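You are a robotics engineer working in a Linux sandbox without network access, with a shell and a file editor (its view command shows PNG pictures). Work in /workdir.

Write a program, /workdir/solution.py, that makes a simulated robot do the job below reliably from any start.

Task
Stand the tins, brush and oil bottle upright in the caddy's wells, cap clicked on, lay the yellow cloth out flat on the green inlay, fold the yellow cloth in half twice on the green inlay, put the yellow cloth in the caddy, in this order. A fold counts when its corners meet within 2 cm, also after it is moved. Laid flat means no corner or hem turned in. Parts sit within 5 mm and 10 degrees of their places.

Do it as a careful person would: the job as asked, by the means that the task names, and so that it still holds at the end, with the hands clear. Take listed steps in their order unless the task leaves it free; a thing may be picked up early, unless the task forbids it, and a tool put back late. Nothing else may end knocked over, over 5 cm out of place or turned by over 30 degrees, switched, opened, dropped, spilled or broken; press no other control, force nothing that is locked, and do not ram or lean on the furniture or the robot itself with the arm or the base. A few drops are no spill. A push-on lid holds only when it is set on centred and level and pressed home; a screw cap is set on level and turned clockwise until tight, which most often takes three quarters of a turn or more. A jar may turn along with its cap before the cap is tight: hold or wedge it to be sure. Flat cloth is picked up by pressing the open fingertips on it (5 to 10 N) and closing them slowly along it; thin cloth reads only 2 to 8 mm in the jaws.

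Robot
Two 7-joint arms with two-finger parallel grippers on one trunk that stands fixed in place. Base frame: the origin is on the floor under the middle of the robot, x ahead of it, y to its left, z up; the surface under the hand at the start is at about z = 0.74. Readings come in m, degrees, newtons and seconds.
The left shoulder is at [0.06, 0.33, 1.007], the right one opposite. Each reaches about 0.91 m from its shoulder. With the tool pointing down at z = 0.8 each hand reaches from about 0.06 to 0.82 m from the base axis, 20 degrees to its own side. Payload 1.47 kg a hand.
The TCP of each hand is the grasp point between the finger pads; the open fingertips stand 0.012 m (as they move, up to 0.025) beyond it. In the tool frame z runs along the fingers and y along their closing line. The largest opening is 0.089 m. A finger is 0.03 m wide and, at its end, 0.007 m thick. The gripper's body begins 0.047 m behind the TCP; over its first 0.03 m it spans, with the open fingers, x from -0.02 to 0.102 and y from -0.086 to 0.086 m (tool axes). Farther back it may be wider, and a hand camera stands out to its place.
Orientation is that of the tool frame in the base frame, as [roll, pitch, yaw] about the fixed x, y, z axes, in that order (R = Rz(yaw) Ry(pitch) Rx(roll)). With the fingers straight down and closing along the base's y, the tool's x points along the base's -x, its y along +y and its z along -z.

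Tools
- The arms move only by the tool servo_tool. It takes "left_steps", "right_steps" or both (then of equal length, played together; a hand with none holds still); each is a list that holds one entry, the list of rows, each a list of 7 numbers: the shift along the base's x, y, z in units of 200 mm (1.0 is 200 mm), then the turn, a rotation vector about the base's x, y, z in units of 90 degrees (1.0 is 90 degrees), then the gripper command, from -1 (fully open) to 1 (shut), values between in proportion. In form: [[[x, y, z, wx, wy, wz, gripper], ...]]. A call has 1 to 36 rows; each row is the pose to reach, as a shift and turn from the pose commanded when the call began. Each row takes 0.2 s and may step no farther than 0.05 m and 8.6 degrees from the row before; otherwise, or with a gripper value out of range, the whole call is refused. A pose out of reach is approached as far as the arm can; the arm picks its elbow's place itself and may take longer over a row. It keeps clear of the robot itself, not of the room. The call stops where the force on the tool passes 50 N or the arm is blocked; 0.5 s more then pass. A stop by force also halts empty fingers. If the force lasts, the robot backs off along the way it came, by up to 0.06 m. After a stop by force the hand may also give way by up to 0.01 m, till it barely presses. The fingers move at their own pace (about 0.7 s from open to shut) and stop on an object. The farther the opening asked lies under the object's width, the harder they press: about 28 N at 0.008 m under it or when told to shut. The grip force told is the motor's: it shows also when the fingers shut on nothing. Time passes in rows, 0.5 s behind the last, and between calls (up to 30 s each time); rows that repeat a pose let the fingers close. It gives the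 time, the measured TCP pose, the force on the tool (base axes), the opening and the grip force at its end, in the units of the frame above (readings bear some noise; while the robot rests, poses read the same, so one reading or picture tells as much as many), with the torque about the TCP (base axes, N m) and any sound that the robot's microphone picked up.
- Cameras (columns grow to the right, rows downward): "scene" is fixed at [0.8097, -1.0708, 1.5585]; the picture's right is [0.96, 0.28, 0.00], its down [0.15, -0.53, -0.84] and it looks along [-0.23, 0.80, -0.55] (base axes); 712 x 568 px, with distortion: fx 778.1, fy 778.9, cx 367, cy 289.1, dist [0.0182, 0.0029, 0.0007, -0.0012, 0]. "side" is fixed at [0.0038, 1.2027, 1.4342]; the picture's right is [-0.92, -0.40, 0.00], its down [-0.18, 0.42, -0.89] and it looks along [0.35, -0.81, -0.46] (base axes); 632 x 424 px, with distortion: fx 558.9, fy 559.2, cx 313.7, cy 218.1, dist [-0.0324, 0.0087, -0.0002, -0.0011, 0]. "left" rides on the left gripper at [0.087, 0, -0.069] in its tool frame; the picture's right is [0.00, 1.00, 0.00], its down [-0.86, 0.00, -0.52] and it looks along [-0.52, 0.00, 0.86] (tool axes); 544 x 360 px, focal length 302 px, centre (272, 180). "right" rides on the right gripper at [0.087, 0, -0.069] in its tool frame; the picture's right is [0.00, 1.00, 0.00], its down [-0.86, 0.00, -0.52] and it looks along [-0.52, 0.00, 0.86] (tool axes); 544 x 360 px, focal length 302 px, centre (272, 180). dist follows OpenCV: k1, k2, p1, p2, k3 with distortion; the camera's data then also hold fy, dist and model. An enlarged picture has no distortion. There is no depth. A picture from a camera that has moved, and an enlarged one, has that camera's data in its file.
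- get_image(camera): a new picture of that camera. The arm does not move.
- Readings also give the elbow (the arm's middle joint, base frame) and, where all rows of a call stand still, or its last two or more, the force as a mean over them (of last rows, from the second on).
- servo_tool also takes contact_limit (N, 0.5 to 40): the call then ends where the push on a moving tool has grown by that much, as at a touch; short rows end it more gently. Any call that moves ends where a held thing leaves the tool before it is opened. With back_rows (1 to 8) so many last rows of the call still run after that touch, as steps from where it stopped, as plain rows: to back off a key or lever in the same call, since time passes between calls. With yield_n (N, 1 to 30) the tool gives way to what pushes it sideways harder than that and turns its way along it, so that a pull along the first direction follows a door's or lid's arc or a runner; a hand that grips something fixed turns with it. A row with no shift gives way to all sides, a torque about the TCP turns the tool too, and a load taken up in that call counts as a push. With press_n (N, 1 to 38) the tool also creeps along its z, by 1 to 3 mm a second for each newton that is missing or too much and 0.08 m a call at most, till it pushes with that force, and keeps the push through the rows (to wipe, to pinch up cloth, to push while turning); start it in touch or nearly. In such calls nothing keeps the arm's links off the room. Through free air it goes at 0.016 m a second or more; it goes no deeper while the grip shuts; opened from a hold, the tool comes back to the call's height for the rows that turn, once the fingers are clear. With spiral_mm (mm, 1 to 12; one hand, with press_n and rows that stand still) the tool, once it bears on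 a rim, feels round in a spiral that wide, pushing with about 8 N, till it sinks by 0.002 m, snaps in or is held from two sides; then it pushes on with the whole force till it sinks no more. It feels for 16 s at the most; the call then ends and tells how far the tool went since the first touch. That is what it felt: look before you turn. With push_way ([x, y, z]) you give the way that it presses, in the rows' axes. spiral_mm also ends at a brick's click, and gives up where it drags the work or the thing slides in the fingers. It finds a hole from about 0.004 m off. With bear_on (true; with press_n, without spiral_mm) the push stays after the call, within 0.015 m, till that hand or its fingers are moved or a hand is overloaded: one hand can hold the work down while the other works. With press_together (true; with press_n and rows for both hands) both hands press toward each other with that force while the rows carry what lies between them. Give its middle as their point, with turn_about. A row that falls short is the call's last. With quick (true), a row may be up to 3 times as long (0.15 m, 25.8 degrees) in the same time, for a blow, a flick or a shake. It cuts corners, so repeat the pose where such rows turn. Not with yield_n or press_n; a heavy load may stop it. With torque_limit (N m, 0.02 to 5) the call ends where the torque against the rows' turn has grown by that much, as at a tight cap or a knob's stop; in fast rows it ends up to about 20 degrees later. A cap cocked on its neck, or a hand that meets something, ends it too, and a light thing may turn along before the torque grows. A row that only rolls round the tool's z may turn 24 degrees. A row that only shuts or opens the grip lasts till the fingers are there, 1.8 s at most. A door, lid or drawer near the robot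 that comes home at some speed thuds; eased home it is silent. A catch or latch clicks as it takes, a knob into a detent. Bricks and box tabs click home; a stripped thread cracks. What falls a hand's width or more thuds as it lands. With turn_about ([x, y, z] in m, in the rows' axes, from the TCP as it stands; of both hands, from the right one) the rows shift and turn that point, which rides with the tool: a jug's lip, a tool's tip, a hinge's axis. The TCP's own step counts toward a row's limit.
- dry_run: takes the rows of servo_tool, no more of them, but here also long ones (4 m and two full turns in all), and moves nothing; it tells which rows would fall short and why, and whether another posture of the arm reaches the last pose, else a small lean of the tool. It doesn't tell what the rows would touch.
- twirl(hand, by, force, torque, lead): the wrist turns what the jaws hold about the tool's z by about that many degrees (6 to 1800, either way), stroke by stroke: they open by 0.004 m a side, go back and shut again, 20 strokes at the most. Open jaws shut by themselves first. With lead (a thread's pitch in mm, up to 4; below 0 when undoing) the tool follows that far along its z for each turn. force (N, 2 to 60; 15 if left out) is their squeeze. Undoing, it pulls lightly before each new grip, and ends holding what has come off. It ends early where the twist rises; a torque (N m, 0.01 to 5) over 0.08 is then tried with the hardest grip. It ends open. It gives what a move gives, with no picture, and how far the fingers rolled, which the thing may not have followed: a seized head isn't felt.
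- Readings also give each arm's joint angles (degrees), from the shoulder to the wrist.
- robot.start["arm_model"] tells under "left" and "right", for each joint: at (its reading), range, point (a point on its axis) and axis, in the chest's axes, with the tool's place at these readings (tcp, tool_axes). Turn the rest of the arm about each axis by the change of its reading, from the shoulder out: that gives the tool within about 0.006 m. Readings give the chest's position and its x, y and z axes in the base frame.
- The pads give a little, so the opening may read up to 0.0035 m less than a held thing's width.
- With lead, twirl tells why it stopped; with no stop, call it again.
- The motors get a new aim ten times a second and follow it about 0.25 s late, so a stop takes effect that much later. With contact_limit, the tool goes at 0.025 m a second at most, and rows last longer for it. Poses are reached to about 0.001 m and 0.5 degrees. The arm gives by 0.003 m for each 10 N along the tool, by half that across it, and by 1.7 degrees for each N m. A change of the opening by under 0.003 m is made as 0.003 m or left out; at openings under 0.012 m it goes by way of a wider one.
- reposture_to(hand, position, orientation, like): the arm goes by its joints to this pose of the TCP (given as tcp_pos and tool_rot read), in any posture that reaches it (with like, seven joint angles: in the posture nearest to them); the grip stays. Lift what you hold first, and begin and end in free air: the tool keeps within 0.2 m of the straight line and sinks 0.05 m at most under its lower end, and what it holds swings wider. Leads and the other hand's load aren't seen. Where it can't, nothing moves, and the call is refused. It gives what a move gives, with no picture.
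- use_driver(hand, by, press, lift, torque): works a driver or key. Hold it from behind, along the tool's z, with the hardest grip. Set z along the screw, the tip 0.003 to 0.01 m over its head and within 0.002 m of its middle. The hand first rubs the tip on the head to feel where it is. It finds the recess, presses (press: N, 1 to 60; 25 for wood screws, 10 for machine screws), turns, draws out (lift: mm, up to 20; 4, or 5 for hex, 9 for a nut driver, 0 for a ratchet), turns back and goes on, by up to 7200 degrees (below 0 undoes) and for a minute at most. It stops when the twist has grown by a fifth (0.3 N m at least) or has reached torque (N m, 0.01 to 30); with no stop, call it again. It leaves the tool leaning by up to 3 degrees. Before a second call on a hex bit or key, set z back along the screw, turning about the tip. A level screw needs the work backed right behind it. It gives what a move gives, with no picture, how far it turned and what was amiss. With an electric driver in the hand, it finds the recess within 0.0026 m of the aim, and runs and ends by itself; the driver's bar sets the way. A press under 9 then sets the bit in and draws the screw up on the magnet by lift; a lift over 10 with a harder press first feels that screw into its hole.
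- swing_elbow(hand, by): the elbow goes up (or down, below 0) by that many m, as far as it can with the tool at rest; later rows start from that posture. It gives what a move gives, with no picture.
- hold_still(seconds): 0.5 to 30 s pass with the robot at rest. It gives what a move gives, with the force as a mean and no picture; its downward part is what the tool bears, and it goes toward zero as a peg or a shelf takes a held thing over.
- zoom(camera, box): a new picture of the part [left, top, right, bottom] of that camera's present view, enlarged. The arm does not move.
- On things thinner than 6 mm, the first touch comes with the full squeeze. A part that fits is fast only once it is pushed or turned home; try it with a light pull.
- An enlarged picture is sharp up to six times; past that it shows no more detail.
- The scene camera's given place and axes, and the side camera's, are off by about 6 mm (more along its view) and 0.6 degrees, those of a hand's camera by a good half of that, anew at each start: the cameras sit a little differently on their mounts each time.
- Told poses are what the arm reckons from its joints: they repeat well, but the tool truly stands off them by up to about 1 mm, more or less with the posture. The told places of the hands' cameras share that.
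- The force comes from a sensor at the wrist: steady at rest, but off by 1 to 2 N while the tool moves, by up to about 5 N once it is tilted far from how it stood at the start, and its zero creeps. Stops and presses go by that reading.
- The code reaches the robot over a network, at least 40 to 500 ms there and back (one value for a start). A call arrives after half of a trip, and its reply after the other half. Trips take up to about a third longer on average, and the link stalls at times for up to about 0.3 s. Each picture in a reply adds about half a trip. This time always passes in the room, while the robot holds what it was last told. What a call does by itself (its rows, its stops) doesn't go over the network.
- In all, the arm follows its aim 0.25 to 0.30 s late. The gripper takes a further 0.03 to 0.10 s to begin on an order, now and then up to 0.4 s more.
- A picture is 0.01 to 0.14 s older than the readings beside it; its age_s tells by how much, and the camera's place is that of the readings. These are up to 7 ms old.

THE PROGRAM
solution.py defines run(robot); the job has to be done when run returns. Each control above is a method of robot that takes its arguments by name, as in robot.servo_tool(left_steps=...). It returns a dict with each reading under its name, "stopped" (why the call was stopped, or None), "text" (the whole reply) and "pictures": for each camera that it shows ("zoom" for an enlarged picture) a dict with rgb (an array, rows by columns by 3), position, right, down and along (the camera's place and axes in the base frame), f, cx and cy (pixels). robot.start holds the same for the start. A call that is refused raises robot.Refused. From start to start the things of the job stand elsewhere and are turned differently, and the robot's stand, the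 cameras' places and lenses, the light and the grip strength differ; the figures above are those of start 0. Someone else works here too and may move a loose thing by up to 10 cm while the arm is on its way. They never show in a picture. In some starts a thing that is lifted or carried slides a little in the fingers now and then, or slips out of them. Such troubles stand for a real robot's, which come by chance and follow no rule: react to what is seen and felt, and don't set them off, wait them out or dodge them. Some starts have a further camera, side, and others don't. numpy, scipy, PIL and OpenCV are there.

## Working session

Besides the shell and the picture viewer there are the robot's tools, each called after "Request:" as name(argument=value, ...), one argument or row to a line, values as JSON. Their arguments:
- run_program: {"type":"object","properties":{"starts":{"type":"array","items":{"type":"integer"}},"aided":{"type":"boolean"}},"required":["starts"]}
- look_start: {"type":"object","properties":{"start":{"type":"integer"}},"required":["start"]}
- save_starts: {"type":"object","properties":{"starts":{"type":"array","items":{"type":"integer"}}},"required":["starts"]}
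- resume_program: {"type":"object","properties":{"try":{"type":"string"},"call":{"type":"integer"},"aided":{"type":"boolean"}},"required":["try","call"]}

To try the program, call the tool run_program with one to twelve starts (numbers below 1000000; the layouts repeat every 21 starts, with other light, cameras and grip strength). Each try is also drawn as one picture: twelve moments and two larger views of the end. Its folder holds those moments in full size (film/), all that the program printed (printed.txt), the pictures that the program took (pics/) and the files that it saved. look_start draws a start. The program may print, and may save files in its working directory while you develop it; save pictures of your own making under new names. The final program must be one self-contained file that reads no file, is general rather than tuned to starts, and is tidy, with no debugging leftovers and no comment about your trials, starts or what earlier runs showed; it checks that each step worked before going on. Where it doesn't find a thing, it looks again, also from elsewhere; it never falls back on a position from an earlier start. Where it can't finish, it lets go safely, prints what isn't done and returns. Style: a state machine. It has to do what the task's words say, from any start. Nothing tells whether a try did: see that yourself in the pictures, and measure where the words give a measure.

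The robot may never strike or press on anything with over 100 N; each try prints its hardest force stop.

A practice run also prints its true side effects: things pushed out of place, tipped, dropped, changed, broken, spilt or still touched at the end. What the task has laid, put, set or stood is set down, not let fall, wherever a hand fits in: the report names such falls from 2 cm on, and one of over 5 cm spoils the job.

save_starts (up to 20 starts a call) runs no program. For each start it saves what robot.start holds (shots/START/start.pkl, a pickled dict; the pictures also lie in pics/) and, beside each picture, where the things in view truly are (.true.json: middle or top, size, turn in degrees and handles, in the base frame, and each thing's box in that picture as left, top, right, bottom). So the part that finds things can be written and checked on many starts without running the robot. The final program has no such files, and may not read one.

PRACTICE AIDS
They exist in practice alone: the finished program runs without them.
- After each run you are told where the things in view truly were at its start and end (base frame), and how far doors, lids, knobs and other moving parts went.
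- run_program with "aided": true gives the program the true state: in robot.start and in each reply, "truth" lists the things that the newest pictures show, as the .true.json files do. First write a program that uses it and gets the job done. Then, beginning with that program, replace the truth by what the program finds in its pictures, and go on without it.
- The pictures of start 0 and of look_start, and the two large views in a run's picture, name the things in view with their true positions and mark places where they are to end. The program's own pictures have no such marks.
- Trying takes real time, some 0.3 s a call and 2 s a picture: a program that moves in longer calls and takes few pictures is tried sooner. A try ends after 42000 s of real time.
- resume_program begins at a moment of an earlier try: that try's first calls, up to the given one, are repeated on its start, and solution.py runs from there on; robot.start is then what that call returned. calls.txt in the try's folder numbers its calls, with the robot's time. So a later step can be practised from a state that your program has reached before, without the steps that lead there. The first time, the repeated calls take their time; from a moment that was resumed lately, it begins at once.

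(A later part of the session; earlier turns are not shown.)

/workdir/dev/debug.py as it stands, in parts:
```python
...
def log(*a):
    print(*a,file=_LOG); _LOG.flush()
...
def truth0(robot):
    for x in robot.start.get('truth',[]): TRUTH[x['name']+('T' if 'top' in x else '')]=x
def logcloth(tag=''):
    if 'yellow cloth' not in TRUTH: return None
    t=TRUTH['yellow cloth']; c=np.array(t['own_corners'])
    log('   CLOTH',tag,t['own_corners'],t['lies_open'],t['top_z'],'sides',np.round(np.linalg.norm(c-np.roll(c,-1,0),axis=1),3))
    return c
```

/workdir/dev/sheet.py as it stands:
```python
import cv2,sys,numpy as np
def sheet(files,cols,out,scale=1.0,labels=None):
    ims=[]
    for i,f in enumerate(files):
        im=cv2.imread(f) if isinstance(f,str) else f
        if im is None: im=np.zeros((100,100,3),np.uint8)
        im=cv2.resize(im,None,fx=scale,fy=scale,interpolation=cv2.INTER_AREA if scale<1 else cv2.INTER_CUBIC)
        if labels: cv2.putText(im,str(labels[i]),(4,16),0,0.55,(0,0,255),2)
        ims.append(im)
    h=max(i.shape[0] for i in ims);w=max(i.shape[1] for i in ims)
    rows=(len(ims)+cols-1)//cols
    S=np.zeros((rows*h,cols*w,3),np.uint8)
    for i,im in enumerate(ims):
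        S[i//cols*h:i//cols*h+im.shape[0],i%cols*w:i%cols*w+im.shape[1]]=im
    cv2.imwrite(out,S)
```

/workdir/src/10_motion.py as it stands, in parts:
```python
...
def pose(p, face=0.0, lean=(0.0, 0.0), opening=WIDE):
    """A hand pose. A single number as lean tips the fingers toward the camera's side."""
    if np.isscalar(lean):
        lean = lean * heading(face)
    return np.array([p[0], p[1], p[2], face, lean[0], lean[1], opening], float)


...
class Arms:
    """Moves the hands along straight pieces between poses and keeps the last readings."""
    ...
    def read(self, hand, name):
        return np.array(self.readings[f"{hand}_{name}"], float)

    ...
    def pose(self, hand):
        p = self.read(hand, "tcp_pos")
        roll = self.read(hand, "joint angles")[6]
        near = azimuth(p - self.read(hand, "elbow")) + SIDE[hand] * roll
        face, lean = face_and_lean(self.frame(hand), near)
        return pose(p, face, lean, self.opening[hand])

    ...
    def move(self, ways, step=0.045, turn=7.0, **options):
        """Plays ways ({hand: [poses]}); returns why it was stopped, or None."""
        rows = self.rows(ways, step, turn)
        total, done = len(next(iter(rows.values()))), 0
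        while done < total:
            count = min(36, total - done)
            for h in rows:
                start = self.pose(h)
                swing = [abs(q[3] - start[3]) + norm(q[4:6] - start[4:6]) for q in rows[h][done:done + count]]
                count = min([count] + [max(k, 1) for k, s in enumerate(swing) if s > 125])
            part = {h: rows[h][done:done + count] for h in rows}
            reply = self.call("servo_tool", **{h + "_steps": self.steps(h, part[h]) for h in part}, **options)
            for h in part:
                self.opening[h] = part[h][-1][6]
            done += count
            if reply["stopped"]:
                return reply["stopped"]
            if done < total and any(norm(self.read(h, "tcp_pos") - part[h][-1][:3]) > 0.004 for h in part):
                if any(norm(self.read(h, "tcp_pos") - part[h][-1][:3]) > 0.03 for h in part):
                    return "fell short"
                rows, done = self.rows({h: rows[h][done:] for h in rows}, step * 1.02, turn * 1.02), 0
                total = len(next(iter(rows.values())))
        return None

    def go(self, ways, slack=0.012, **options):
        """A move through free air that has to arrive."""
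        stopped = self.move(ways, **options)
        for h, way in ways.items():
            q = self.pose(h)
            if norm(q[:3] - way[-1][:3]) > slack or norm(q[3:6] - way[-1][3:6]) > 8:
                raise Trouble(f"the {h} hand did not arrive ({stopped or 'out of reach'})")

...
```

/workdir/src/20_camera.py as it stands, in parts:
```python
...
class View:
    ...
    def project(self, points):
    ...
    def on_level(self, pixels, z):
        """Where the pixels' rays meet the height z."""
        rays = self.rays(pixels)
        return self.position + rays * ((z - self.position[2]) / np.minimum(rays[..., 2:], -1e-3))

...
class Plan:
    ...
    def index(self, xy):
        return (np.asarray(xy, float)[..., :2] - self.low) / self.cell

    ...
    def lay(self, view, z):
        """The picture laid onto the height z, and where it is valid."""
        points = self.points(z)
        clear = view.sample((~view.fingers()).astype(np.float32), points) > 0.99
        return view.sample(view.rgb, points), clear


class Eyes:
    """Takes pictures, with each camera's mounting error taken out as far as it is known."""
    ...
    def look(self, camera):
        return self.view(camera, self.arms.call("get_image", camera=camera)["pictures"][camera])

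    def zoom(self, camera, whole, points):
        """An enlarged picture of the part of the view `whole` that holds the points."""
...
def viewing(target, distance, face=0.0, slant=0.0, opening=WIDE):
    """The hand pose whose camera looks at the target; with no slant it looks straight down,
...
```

```bash
cd /workdir; cat > dev/tops.py <<'E'
import sys,glob,pickle,numpy as np,cv2
sys.path.insert(0,'/workdir/dev')
from sheet import sheet
ns={}
exec(open('/workdir/src/10_motion.py').read()+open('/workdir/src/20_camera.py').read(),ns)
View,Plan=ns['View'],ns['Plan']
def mk(d):
    v=View.__new__(View); v.__dict__.update(d); return v
def load(f):
    v,z,t,o=pickle.load(open(f,'rb')); return mk(v),mk(z),t,o
def bev(f,cell=0.0016):
    v,z,t,(x0,y0)=load(f)
    plan=Plan((x0-0.06,y0-0.1),(x0+0.46,y0+0.5),cell)
    im,ok=plan.lay(v,0.742); im=cv2.cvtColor(im,cv2.COLOR_RGB2BGR)
    if t:
        for k,c in enumerate(t['own_corners']):
            p=plan.index(v.on_level(v.project(c),0.742))
            cv2.circle(im,(int(p[1]),int(p[0])),3,(255,0,255),1)
    return np.ascontiguousarray(im[::-1,::-1])
if __name__=='__main__':
    F=[];L=[]
    for d in sorted(glob.glob(f'/workdir/runs/{sys.argv[1]}*')):
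        for f in sorted(glob.glob(d+'/top*.pkl')):
            F.append(bev(f,float(sys.argv[3]) if len(sys.argv)>3 else 0.002)); L.append(d.split('start')[-1]+':'+f[-6:-4])
    sheet(F,int(sys.argv[2]) if len(sys.argv)>2 else 6,'/workdir/dev/a.png',1,L)
E
python3 dev/tops.py 007; for s in 0 1 15; do echo == $s; grep -E "PICK|TAUT|widths|press_n|contact_limit|visible|left the" runs/007_start$s/log.txt | sed -E 's/\(np.float.*//; s/servo_tool//; s/.press_n.: 7, .push_way.: \[0, 0, -1\]//' | cut -c1-250; done
```

```text
== 0
visible [1]
PICK 1 None [0.526 0.074] [0.73  0.049] (2.860124645156308, {'left': array([ 5.37007997e-01,  7.87774474e-02,  7.64572936e-01, -6.65392584e+01,
#10  t=32.7 real20 {} n6 L[0.5386, 0.0767, 0.7705][-67, 1, 0] F[1.1, 0.1, 7.7] w0.004 g28.2 n6 R[0.7196, 0.052, 0.7711][84, 3, 30] F[-1.2, -0.5, 6.8] w0.0035 g22.7
widths 0.0025 0.0027
#12  t=41.7 real19 {'contact_limit': 3} n7 L[0.6059, 0.2357, 1.0752][-125, 0, 0] F[-0.2, -2.3, 0.4] w0.0025 g28.1 n7 R[0.6067, -0.1104, 1.0733][2, 0, 0] F[-0.2, 2.9, 0.0] w0.0027 g20.1 | stopped in row 5 (left hand): the force on the tool changed by 
TAUT 0.3461029792872595 [-0.2 -2.3  0.4] [-0.2  2.9  0. ]
visible []
PICK None None [ 0.387 -0.094] [0.632 0.226] (0.9764304377089446, {'left': array([ 6.25499203e-01,  2.15913393e-01,  7.64572936e-01, -3.28016954e+01,
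#22  t=74.0 real35 {} n6 L[0.6273, 0.2154, 0.7668][-33, 1, 0] F[0.2, -0.3, 7.2] w0.002 g21.4 n6 R[0.3969, -0.0854, 0.7676][-49, 0, 0] F[-1.5, 0.4, 6.9] w0.0073 g4.5
widths 0.0015 0.0015
#24  t=80.3 real10 {'contact_limit': 3} n4 L[0.6061, 0.2704, 1.0751][5, 0, 0] F[0.3, -2.4, -0.2] w0.0015 g21.5 n4 R[0.6066, -0.1459, 1.0776][-12, 0, 0] F[-0.4, 3.0, -0.3] w0.002 g25.9 | stopped in row 3 (left hand): the force on the tool changed by a
TAUT 0.41625628894961325 [ 0.3 -2.4 -0.2] [-0.4  3.  -0.3]
visible [3]
PICK 3 None [ 0.658 -0.04 ] [0.414 0.231] (1.0499456859489693, {'left': array([4.22758736e-01, 2.22797285e-01, 7.64572936e-01, 4.68775659e+01,
#33  t=107.8 real40 {} n6 L[0.4244, 0.2226, 0.768][47, 1, 0] F[-1.0, 0.5, 7.8] w0.0088 g6.1 n6 R[0.6475, -0.0348, 0.7666][75, 0, 0] F[-0.7, 0.9, 7.6] w0.002 g26.7
#34  t=109.4 real7  n10 L[0.4319, 0.222, 0.8742][45, 0, 0] F[0.2, 0.1, -0.1] w0.0 g10.3 n10 R[0.6448, -0.0384, 0.8693][73, 0, 0] F[-0.4, 0.6, 0.2] w0.002 g27.2 | stopped in row 4 (left hand): the held thing left the tool; the commanded pose is now th
== 1
visible [1, 2, 3]
PICK 2 3 [0.728 0.016] [0.724 0.205] (0.7804187044435736, {'left': array([ 0.72971179,  0.19444654,  0.76457294, 28.42333083,  0.        ,
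#10  t=31.7 real26 {} n6 L[0.731, 0.1913, 0.7681][28, 1, 0] F[1.0, -1.3, 6.4] w0.0023 g25.3 n6 R[0.7315, 0.0317, 0.7695][26, 14, 7] F[0.0, -0.1, 6.7] w0.0079 g20.5
#11  t=34.6 real12  n9 L[0.606, 0.2639, 1.0736][28, -1, 0] F[0.2, 0.1, -0.3] w0.0023 g25.3 n9 R[0.6062, 0.0605, 1.0718][26, 9, 6] F[-0.1, 0.2, -0.1] w0.0007 g0.0 | stopped in row 9 (right hand): the held thing left the tool; the commanded pose is now
widths 0.0023 0.0007
#12  t=40.8 real26 {'contact_limit': 3} n8 L[0.6062, 0.4038, 1.0732][28, -1, 0] F[0.1, 0.0, -0.2] w0.0023 g25.7 n8 R[0.6064, -0.0797, 1.0717][26, 9, 6] F[0.3, 0.3, 0.0] w0.0007 g0.0
TAUT 0.48138391106606016 [ 0.1  0.  -0.2] [0.3 0.3 0. ]
visible [1]
PICK 1 None [0.672 0.202] [0.489 0.359] (2.500420141147411, {'left': array([4.97983147e-01, 3.51043678e-01, 7.64572936e-01, 4.84688726e+01,
#21  t=65.6 real43 {} n6 L[0.4994, 0.3497, 0.7674][48, 0, 0] F[0.1, 0.3, 7.5] w0.002 g28.0 n6 R[0.6677, 0.216, 0.7702][14, 34, 9] F[0.0, 1.5, 6.7] w0.0017 g28.4
widths 0.002 0.0017
#23  t=74.3 real20 {'contact_limit': 3} n8 L[0.606, 0.3523, 1.0756][-3, 0, 0] F[0.4, -2.2, -0.2] w0.002 g27.8 n8 R[0.6077, -0.0311, 1.0723][-38, 8, 6] F[0.0, 2.6, -0.2] w0.0017 g28.2 | stopped in row 6 (right hand): the force on the tool changed by a
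TAUT 0.38123512377051744 [ 0.4 -2.2 -0.2] [ 0.   2.6 -0.2]
visible [0, 2]
PICK 2 None [0.629 0.32 ] [0.386 0.011] (1.1184973910302185, {'left': array([ 6.17325733e-01,  3.17223043e-01,  7.64572936e-01, -7.66197205e+01,
#32  t=106.2 real50 {} n6 L[0.6191, 0.3158, 0.7662][-77, 0, 0] F[-0.9, -0.7, 6.5] w0.0 g14.3 n6 R[0.3923, 0.0231, 0.7673][-26, 0, 0] F[0.0, 0.3, 6.8] w0.0089 g7.4
widths 0.0 0.0023
#34  t=112.3 real10 {'contact_limit': 3} n4 L[0.6068, 0.4022, 1.0757][-39, 0, 0] F[0.1, -0.2, 0.1] w0.0 g14.9 n4 R[0.6069, -0.0807, 1.0754][11, 3, 1] F[-0.3, 0.2, -0.1] w0.0023 g28.2
TAUT 0.48239860967318454 [ 0.1 -0.2  0.1] [-0.3  0.2 -0.1]
visible [2, 3]
PICK 2 3 [0.798 0.019] [0.567 0.068] (4.465550498691038, {'left': array([ 7.89220313e-01,  1.08076665e-02,  7.68630787e-01, -4.91015331e+01,
#43  t=137.3 real24 {} n6 L[0.7905, 0.0096, 0.7713][-49, 20, -23] F[-0.4, -1.0, 6.2] w0.0 g16.1 n6 R[0.5808, 0.0607, 0.7699][33, 17, 10] F[0.9, -1.0, 6.8] w0.0023 g26.3
widths 0.0 0.0023
#46  t=149.7 real24 {'contact_limit': 3} n8 L[0.6082, 0.4028, 1.0801][54, 0, 0] F[0.0, -0.5, 0.0] w0.0 g17.2 n8 R[0.6084, -0.0786, 1.0812][125, 9, 7] F[0.1, 0.4, -0.4] w0.0023 g25.8
TAUT 0.47906618634567255 [ 0.  -0.5  0. ] [ 0.1  0.4 -0.4]
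== 15
visible [1]
PICK 1 None [0.549 0.062] [0.744 0.034] (3.058429100790687, {'left': array([ 5.60207154e-01,  6.62894860e-02,  7.64572936e-01, -6.90558861e+01,
#10  t=39.1 real44 {} n6 L[0.5615, 0.0633, 0.7692][-69, 0, 0] F[-1.3, -0.6, 6.2] w0.006 g3.5 n6 R[0.7328, 0.0335, 0.7697][87, 2, 35] F[-0.5, 0.2, 6.9] w0.0016 g27.6
widths 0.0024 0.0016
#12  t=49.1 real17 {'contact_limit': 3} n7 L[0.6573, 0.3141, 1.0756][-125, 0, 0] F[-0.2, -2.8, -0.7] w0.0024 g27.9 n7 R[0.657, -0.0903, 1.0727][7, 12, 7] F[-0.1, 2.2, -0.1] w0.0016 g27.9 | stopped in row 6 (left hand): the force on the tool changed b
TAUT 0.40196453278802874 [-0.2 -2.8 -0.7] [-0.1  2.2 -0.1]
visible [3]
PICK 3 None [ 0.617 -0.129] [0.479 0.275] (3.052554598030909, {'left': array([ 0.48489796,  0.26454944,  0.76457294, 29.43898421,  0.        ,
#22  t=78.6 real33 {} n6 L[0.4862, 0.2645, 0.7661][30, 0, 0] F[-1.2, 0.0, 7.7] w0.0019 g26.1 n6 R[0.612, -0.1276, 0.7719][86, 0, -10] F[-0.5, -0.6, 7.4] w0.0 g11.9
widths 0.0019 0.0
#24  t=84.5 real13 {'contact_limit': 3} n3 L[0.6566, 0.3521, 1.0761][12, 0, 0] F[-0.3, -1.0, -0.4] w0.0019 g25.4 n3 R[0.6567, -0.1297, 1.076][68, 5, 2] F[0.0, 0.0, 0.0] w0.0 g11.9
TAUT 0.48092180898025666 [-0.3 -1.  -0.4] [0. 0. 0.]
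```

View /workdir/dev/a.png

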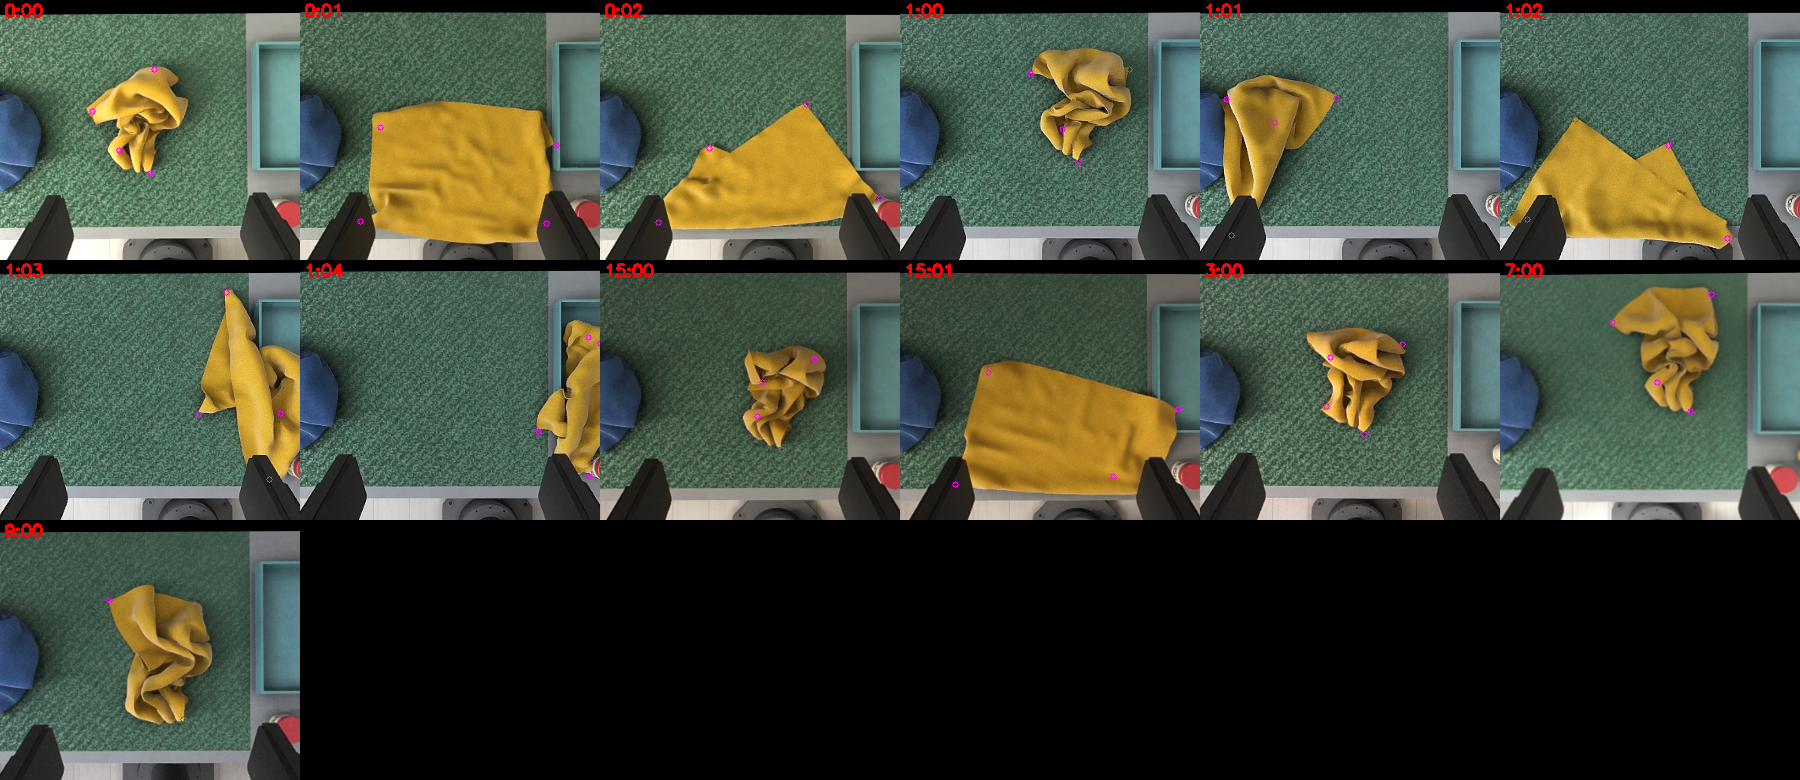

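```bash
cd /workdir; python3 -c "
import sys,glob; sys.path.insert(0,'dev')
from sheet import *
F=[]
for s in [0,15]:
    f=sorted(x for x in glob.glob(f'runs/007_start{s}/pics/*scene.png') if '000_' not in x); F+=f[:3]
sheet([cv2.imread(f)[30:450,180:680] for f in F],3,'dev/a.png',1.1)
"; sed -n '/#11 /,/#18 /p' runs/007_start0/log.txt | cut -c1-260
```

```text
#11 servo_tool t=37.6 real25  n20 L[0.6062, 0.1638, 1.0757][-125, 0, 0] F[0.1, 0.1, -0.1] w0.0025 g27.7 n20 R[0.6064, -0.0391, 1.0731][2, 0, 0] F[-0.6, 0.6, 0.0] w0.0027 g20.1
widths 0.0025 0.0027
#12 servo_tool t=41.7 real19 {'contact_limit': 3} n7 L[0.6059, 0.2357, 1.0752][-125, 0, 0] F[-0.2, -2.3, 0.4] w0.0025 g28.1 n7 R[0.6067, -0.1104, 1.0733][2, 0, 0] F[-0.2, 2.9, 0.0] w0.0027 g20.1 | stopped in row 5 (left hand): the force on the tool changed by 
TAUT 0.3461029792872595 [-0.2 -2.3  0.4] [-0.2  2.9  0. ]
#13 get_image t=None real2 {'camera': 'scene'}
   CLOTH taut [[0.562, 0.204, 0.8], [0.612, 0.243, 1.069], [0.604, -0.112, 1.047], [0.59, -0.137, 0.866]] 0.18 1.074 sides [0.276 0.356 0.183 0.348]
{'left': array([0.6057942 , 0.23573147, 1.0552003 ]), 'right': array([ 0.60669896, -0.11036511,  1.05330003])}
#14 servo_tool t=47.1 real22  n21 L[0.4329, 0.2312, 0.7706][-125, 0, 0] F[0.0, -1.1, 0.4] w0.0025 g28.5 n21 R[0.4332, -0.1072, 0.7714][2, 0, 0] F[0.9, 1.7, 3.4] w0.0027 g19.6
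#15 get_image t=None real2 {'camera': 'scene'}
   CLOTH down [[0.614, 0.212, 0.741], [0.439, 0.239, 0.765], [0.431, -0.109, 0.746], [0.576, -0.137, 0.751]] 0.74 0.772 sides [0.179 0.349 0.148 0.351]
#16 servo_tool t=50.0 real8  n5 L[0.4341, 0.2327, 0.8204][-125, 0, 0] F[0.0, -0.1, 0.0] w0.0305 g0.1 n5 R[0.4326, -0.1082, 0.8201][2, 0, 0] F[-0.1, 0.1, 0.0] w0.0305 g0.0
#17 servo_tool t=55.0 real4  n20 L[0.5007, 0.0986, 1.069][-27, 24, 0] F[-0.7, 0.5, -0.8] w0.0765 g0.0 n20 R[0.4232, -0.2172, 0.9788][0, 0, 0] F[-0.3, 0.3, 0.0] w0.0765 g0.0
#18 servo_tool t=56.7 real2  n5 L[0.5193, 0.061, 1.1156][0, 31, 0] F[-0.8, 0.8, -1.3] w0.0867 g0.0 n5 R[0.42, -0.2477, 0.999][0, 0, 0] F[-0.5, 0.2, -0.1] w0.0887 g0.0
```

View /workdir/dev/a.png

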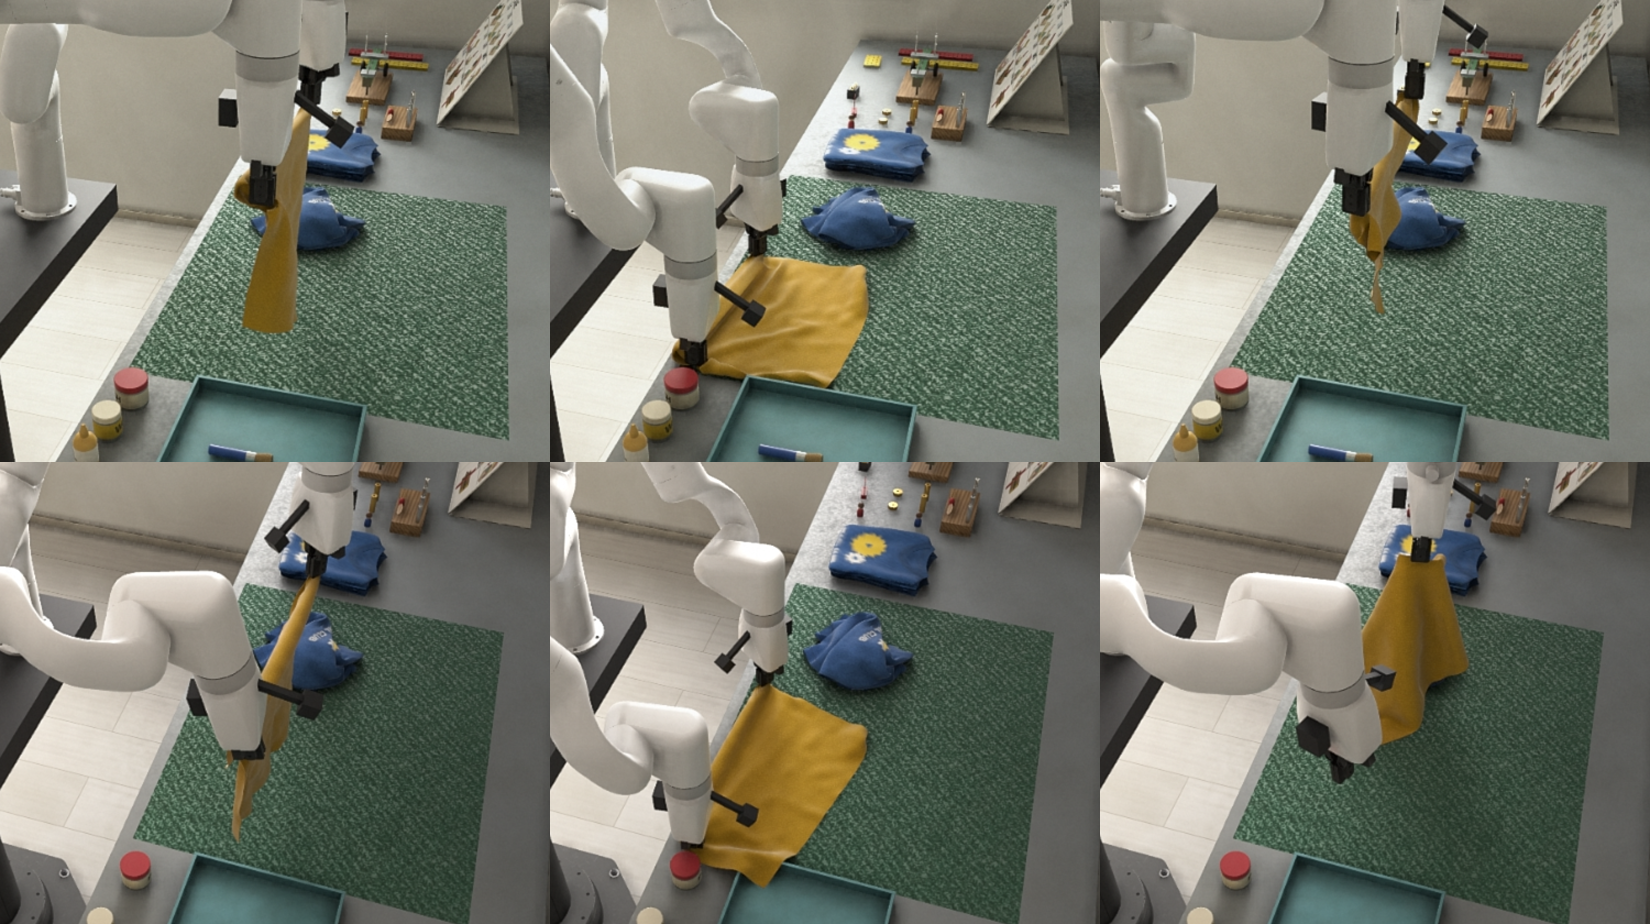

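```bash
cd /workdir; cat > dev/e5.py <<'E'
def run(robot):
    A=Arms(robot); E=Eyes(A); truth0(robot); D={}
    def shot(name,q,target=None,r=0.03,whole=True):
        try: A.go({'right':[q]})
        except Trouble as e: log(name,e)
        v=E.look('right'); D[name]=v.__dict__
        if target is not None:
            pts=np.array(target)+np.array(list(itertools.product((-r,r),repeat=3)))
            D[name+'_z']=E.zoom('right',v,pts).__dict__
    A.go({'left':[pose([0.36,0.36,1.08],0)],'right':[viewing([0.42,-0.25,0.74],0.5,90)]})
    shot('s90',viewing([0.52,-0.25,0.74],0.5,90))
    shot('s0',viewing([0.42,-0.25,0.74],0.5,0))
    cad=np.array(TRUTH['caddy']['centre']); w=cad+[0,-0.1,0.013]
    shot('c0',viewing(w,0.28,0)); shot('c1',viewing(w,0.28,-90,0)); shot('c2',viewing(w,0.28,-140,31)); shot('c3',viewing(w,0.28,0,10));shot('c4',viewing(w,0.28,90,0)); shot('c5',viewing(w,0.28,140,31))
    for n,r in [('polish tin',0.03),('wax tin',0.03),('oil bottle',0.04),('black bottle cap',0.015),('dusting brush',0.04)]:
        c=np.array(TRUTH[n]['centre'])
        shot(n+'_top',viewing(c,0.24,90),c,r)
    for n,r in [('polish tin',0.03),('wax tin',0.03),('oil bottle',0.04),('black bottle cap',0.015),('dusting brush',0.04)]:
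        c=np.array(TRUTH[n]['centre'])
        shot(n+'_side',viewing(c,0.24,150,55),c,r)
    _pickle.dump((D,TRUTH),open('views.pkl','wb'))
E
cat src/10_motion.py src/20_camera.py dev/debug.py dev/e5.py > solution.py
```

```text
(no output)
```

Request:
run_program(
  starts=[2,6,10,14,17],
  aided=true,
)

```text
start 2: the program ran to its end; ended at 70 s after 52 calls; force stops 0; side effects: none; picture: runs/008_start2/film.png
truly, at the start (base frame, m): polish tin middle [0.512, -0.211, 0.762], turned -117.0 degrees; wax tin middle [0.519, -0.338, 0.762], turned 34.0 degrees; oil bottle middle [0.472, -0.4, 0.782], turned -4.0 degrees; dusting brush middle [0.526, -0.093, 0.748], turned -3.0 degrees; black bottle cap middle [0.539, -0.406, 0.749], turned -21.0 degrees; yellow cloth middle [0.761, 0.034, 0.759], its own corners [[0.702, 0.039, 0.741], [0.666, -0.016, 0.762], [0.866, -0.01, 0.742], [0.744, 0.146, 0.744]], 21% lying open; green inlay top [0.738, 0.227, 0.74], turned -90.0 degrees; caddy top [0.698, -0.238, 0.745], turned -90.0 degrees; caddy middle [0.698, -0.27, 0.753], turned -90.0 degrees; blue t-shirt middle [0.645, 0.382, 0.762], its own corners (two of the hem, then the upper outer ends) [[0.594, 0.359, 0.743], [0.649, 0.388, 0.742], [0.677, 0.32, 0.741], [0.601, 0.497, 0.741]], the middle of its top edge [0.69, 0.417, 0.742], 22% lying open
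truly, at the end (base frame, m): polish tin middle [0.512, -0.211, 0.762], turned -117.0 degrees; wax tin middle [0.519, -0.338, 0.762], turned 34.0 degrees; oil bottle middle [0.472, -0.4, 0.782], turned -4.0 degrees; dusting brush middle [0.526, -0.093, 0.748], turned -3.0 degrees; black bottle cap middle [0.539, -0.406, 0.749], turned -21.0 degrees; yellow cloth middle [0.761, 0.034, 0.759], its own corners [[0.702, 0.039, 0.741], [0.666, -0.016, 0.762], [0.866, -0.01, 0.742], [0.744, 0.146, 0.744]], 21% lying open; green inlay top [0.738, 0.227, 0.74], turned -90.0 degrees; caddy top [0.698, -0.238, 0.745], turned -90.0 degrees; caddy middle [0.698, -0.27, 0.753], turned -90.0 degrees; blue t-shirt middle [0.645, 0.382, 0.762], its own corners (two of the hem, then the upper outer ends) [[0.594, 0.359, 0.743], [0.649, 0.388, 0.742], [0.677, 0.32, 0.741], [0.601, 0.497, 0.741]], the middle of its top edge [0.69, 0.417, 0.742], 22% lying open

start 6: the program ran to its end; ended at 66 s after 52 calls; force stops 0; side effects: none; picture: runs/008_start6/film.png
truly, at the start (base frame, m): polish tin middle [0.454, -0.289, 0.762], turned -121.0 degrees; wax tin middle [0.469, -0.441, 0.762], turned 24.0 degrees; oil bottle middle [0.449, -0.355, 0.782], turned -83.0 degrees; dusting brush middle [0.565, -0.086, 0.748], turned 16.0 degrees; black bottle cap middle [0.387, -0.392, 0.749], turned -175.0 degrees; yellow cloth middle [0.671, -0.044, 0.762], its own corners [[0.627, 0.011, 0.741], [0.565, -0.023, 0.76], [0.737, -0.134, 0.742], [0.729, 0.043, 0.741]], 20% lying open; green inlay top [0.688, 0.177, 0.74], turned -90.0 degrees; caddy top [0.648, -0.288, 0.745], turned -90.0 degrees; caddy middle [0.648, -0.32, 0.753], turned -90.0 degrees
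truly, at the end (base frame, m): polish tin middle [0.454, -0.289, 0.762], turned -121.0 degrees; wax tin middle [0.469, -0.441, 0.762], turned 24.0 degrees; oil bottle middle [0.449, -0.355, 0.782], turned -83.0 degrees; dusting brush middle [0.565, -0.086, 0.748], turned 16.0 degrees; black bottle cap middle [0.387, -0.392, 0.749], turned -175.0 degrees; yellow cloth middle [0.671, -0.044, 0.762], its own corners [[0.627, 0.011, 0.741], [0.565, -0.023, 0.76], [0.737, -0.134, 0.742], [0.729, 0.043, 0.741]], 20% lying open; green inlay top [0.688, 0.177, 0.74], turned -90.0 degrees; caddy top [0.648, -0.288, 0.745], turned -90.0 degrees; caddy middle [0.648, -0.32, 0.753], turned -90.0 degrees; blue t-shirt middle [0.595, 0.332, 0.762], its own corners (two of the hem, then the upper outer ends) [[0.544, 0.309, 0.743], [0.599, 0.338, 0.742], [0.627, 0.27, 0.741], [0.551, 0.447, 0.741]], the middle of its top edge [0.64, 0.367, 0.742], 22% lying open

start 10: the program ran to its end; ended at 71 s after 52 calls; force stops 0; side effects: none; picture: runs/008_start10/film.png
truly, at the start (base frame, m): polish tin middle [0.365, -0.255, 0.762], turned -76.0 degrees; wax tin middle [0.352, -0.366, 0.762], turned -102.0 degrees; oil bottle middle [0.304, -0.251, 0.782], turned 91.0 degrees; dusting brush middle [0.396, -0.068, 0.748], turned 34.0 degrees; black bottle cap middle [0.313, -0.44, 0.749], turned 115.0 degrees; yellow cloth middle [0.548, 0.031, 0.762], its own corners [[0.48, 0.063, 0.741], [0.43, 0.006, 0.751], [0.61, -0.048, 0.741], [0.533, 0.08, 0.772]], 19% lying open; green inlay top [0.588, 0.177, 0.74], turned -90.0 degrees; caddy top [0.548, -0.288, 0.745], turned -90.0 degrees; caddy middle [0.548, -0.32, 0.753], turned -90.0 degrees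; blue t-shirt middle [0.495, 0.332, 0.762], its own corners (two of the hem, then the upper outer ends) [[0.444, 0.309, 0.743], [0.499, 0.338, 0.742], [0.527, 0.27, 0.741], [0.451, 0.447, 0.741]], the middle of its top edge [0.54, 0.367, 0.742], 22% lying open
truly, at the end (base frame, m): polish tin middle [0.365, -0.255, 0.762], turned -76.0 degrees; wax tin middle [0.352, -0.366, 0.762], turned -102.0 degrees; oil bottle middle [0.304, -0.251, 0.782], turned 91.0 degrees; dusting brush middle [0.396, -0.068, 0.748], turned 34.0 degrees; black bottle cap middle [0.313, -0.44, 0.749], turned 115.0 degrees; yellow cloth middle [0.548, 0.031, 0.762], its own corners [[0.48, 0.063, 0.741], [0.43, 0.006, 0.751], [0.61, -0.048, 0.741], [0.533, 0.08, 0.772]], 19% lying open; green inlay top [0.588, 0.177, 0.74], turned -90.0 degrees; caddy top [0.548, -0.288, 0.745], turned -90.0 degrees; blue t-shirt middle [0.495, 0.332, 0.762], its own corners (two of the hem, then the upper outer ends) [[0.444, 0.309, 0.743], [0.499, 0.338, 0.742], [0.527, 0.27, 0.741], [0.451, 0.447, 0.741]], the middle of its top edge [0.54, 0.367, 0.742], 22% lying open; caddy middle [0.548, -0.32, 0.753], turned -90.0 degrees; folded blue t-shirt middle [0.478, 0.648, 0.771], turned -89.0 degrees

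start 14: the program ran to its end; ended at 70 s after 52 calls; force stops 0; side effects: none; picture: runs/008_start14/film.png
truly, at the start (base frame, m): polish tin middle [0.397, -0.172, 0.762], turned -141.0 degrees; wax tin middle [0.399, -0.354, 0.762], turned -179.0 degrees; oil bottle middle [0.41, -0.415, 0.782], turned -35.0 degrees; dusting brush middle [0.403, 0.003, 0.748], turned -14.0 degrees; black bottle cap middle [0.346, -0.107, 0.749], turned -164.0 degrees; yellow cloth middle [0.527, 0.048, 0.76], its own corners [[0.459, 0.07, 0.741], [0.447, -0.049, 0.748], [0.57, -0.025, 0.741], [0.535, 0.195, 0.751]], 22% lying open; green inlay top [0.638, 0.227, 0.74], turned -90.0 degrees; caddy top [0.598, -0.238, 0.745], turned -90.0 degrees; caddy middle [0.598, -0.271, 0.753], turned -90.0 degrees; blue t-shirt middle [0.545, 0.382, 0.762], its own corners (two of the hem, then the upper outer ends) [[0.494, 0.359, 0.743], [0.549, 0.388, 0.742], [0.577, 0.32, 0.741], [0.501, 0.497, 0.741]], the middle of its top edge [0.59, 0.417, 0.742], 22% lying open
truly, at the end (base frame, m): polish tin middle [0.397, -0.172, 0.762], turned -141.0 degrees; wax tin middle [0.399, -0.354, 0.762], turned -179.0 degrees; oil bottle middle [0.41, -0.415, 0.782], turned -35.0 degrees; dusting brush middle [0.403, 0.003, 0.748], turned -14.0 degrees; black bottle cap middle [0.346, -0.107, 0.749], turned -164.0 degrees; yellow cloth middle [0.527, 0.048, 0.76], its own corners [[0.459, 0.07, 0.741], [0.447, -0.049, 0.748], [0.57, -0.025, 0.741], [0.535, 0.195, 0.751]], 22% lying open; green inlay top [0.638, 0.227, 0.74], turned -90.0 degrees; caddy top [0.598, -0.238, 0.745], turned -90.0 degrees; blue t-shirt middle [0.545, 0.382, 0.762], its own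 corners (two of the hem, then the upper outer ends) [[0.494, 0.359, 0.743], [0.549, 0.388, 0.742], [0.577, 0.32, 0.741], [0.501, 0.497, 0.741]], the middle of its top edge [0.59, 0.417, 0.742], 22% lying open

start 17: the program ran to its end; ended at 80 s after 52 calls; force stops 0; side effects: none; picture: runs/008_start17/film.png
truly, at the start (base frame, m): polish tin middle [0.314, -0.196, 0.762], turned -76.0 degrees; wax tin middle [0.348, -0.378, 0.762], turned 149.0 degrees; oil bottle middle [0.384, -0.199, 0.782], turned -31.0 degrees; dusting brush middle [0.4, -0.062, 0.748], turned 27.0 degrees; black bottle cap middle [0.346, -0.3, 0.749], turned -89.0 degrees; yellow cloth middle [0.591, 0.007, 0.76], its own corners [[0.52, 0.066, 0.741], [0.479, -0.008, 0.75], [0.676, -0.08, 0.741], [0.565, 0.068, 0.779]], 19% lying open; green inlay top [0.588, 0.227, 0.74], turned -90.0 degrees; caddy top [0.548, -0.238, 0.745], turned -90.0 degrees; blue t-shirt middle [0.495, 0.382, 0.762], its own corners (two of the hem, then the upper outer ends) [[0.444, 0.359, 0.743], [0.499, 0.388, 0.742], [0.527, 0.32, 0.741], [0.451, 0.497, 0.741]], the middle of its top edge [0.54, 0.417, 0.742], 22% lying open; caddy middle [0.548, -0.27, 0.753], turned -90.0 degrees
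truly, at the end (base frame, m): polish tin middle [0.314, -0.196, 0.762], turned -76.0 degrees; wax tin middle [0.348, -0.378, 0.762], turned 149.0 degrees; oil bottle middle [0.384, -0.199, 0.782], turned -31.0 degrees; dusting brush middle [0.4, -0.062, 0.748], turned 27.0 degrees; black bottle cap middle [0.346, -0.3, 0.749], turned -89.0 degrees; yellow cloth middle [0.591, 0.007, 0.76], its own corners [[0.52, 0.066, 0.741], [0.479, -0.008, 0.75], [0.676, -0.08, 0.741], [0.565, 0.068, 0.779]], 19% lying open; green inlay top [0.588, 0.227, 0.74], turned -90.0 degrees; caddy top [0.548, -0.238, 0.745], turned -90.0 degrees; blue t-shirt middle [0.495, 0.382, 0.762], its own corners (two of the hem, then the upper outer ends) [[0.444, 0.359, 0.743], [0.499, 0.388, 0.742], [0.527, 0.32, 0.741], [0.451, 0.497, 0.741]], the middle of its top edge [0.54, 0.417, 0.742], 22% lying open; caddy middle [0.548, -0.27, 0.753], turned -90.0 degrees
```

```bash
cd /workdir; grep -h "arrive" runs/008*/log.txt; python3 -c "
import sys,glob,pickle; sys.path.insert(0,'dev')
from sheet import *
F=[]
for s in [2,14]:
    D,T=pickle.load(open(f'runs/008_start{s}/views.pkl','rb'))
    ks=['s90','s0','c0','c2']+[k for k in D if k.endswith('side_z')]+['black bottle cap_top_z'] if s==2 else ['s90','c4']+[k for k in D if k.endswith('top_z')][:4]
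    F+=[D[k]['rgb'][...,::-1].copy() for k in ks]
sheet(F,4,'dev/a.png',0.85)
"
```

```text
black bottle cap_side the right hand did not arrive (out of reach)
wax tin_side the right hand did not arrive (out of reach)
```

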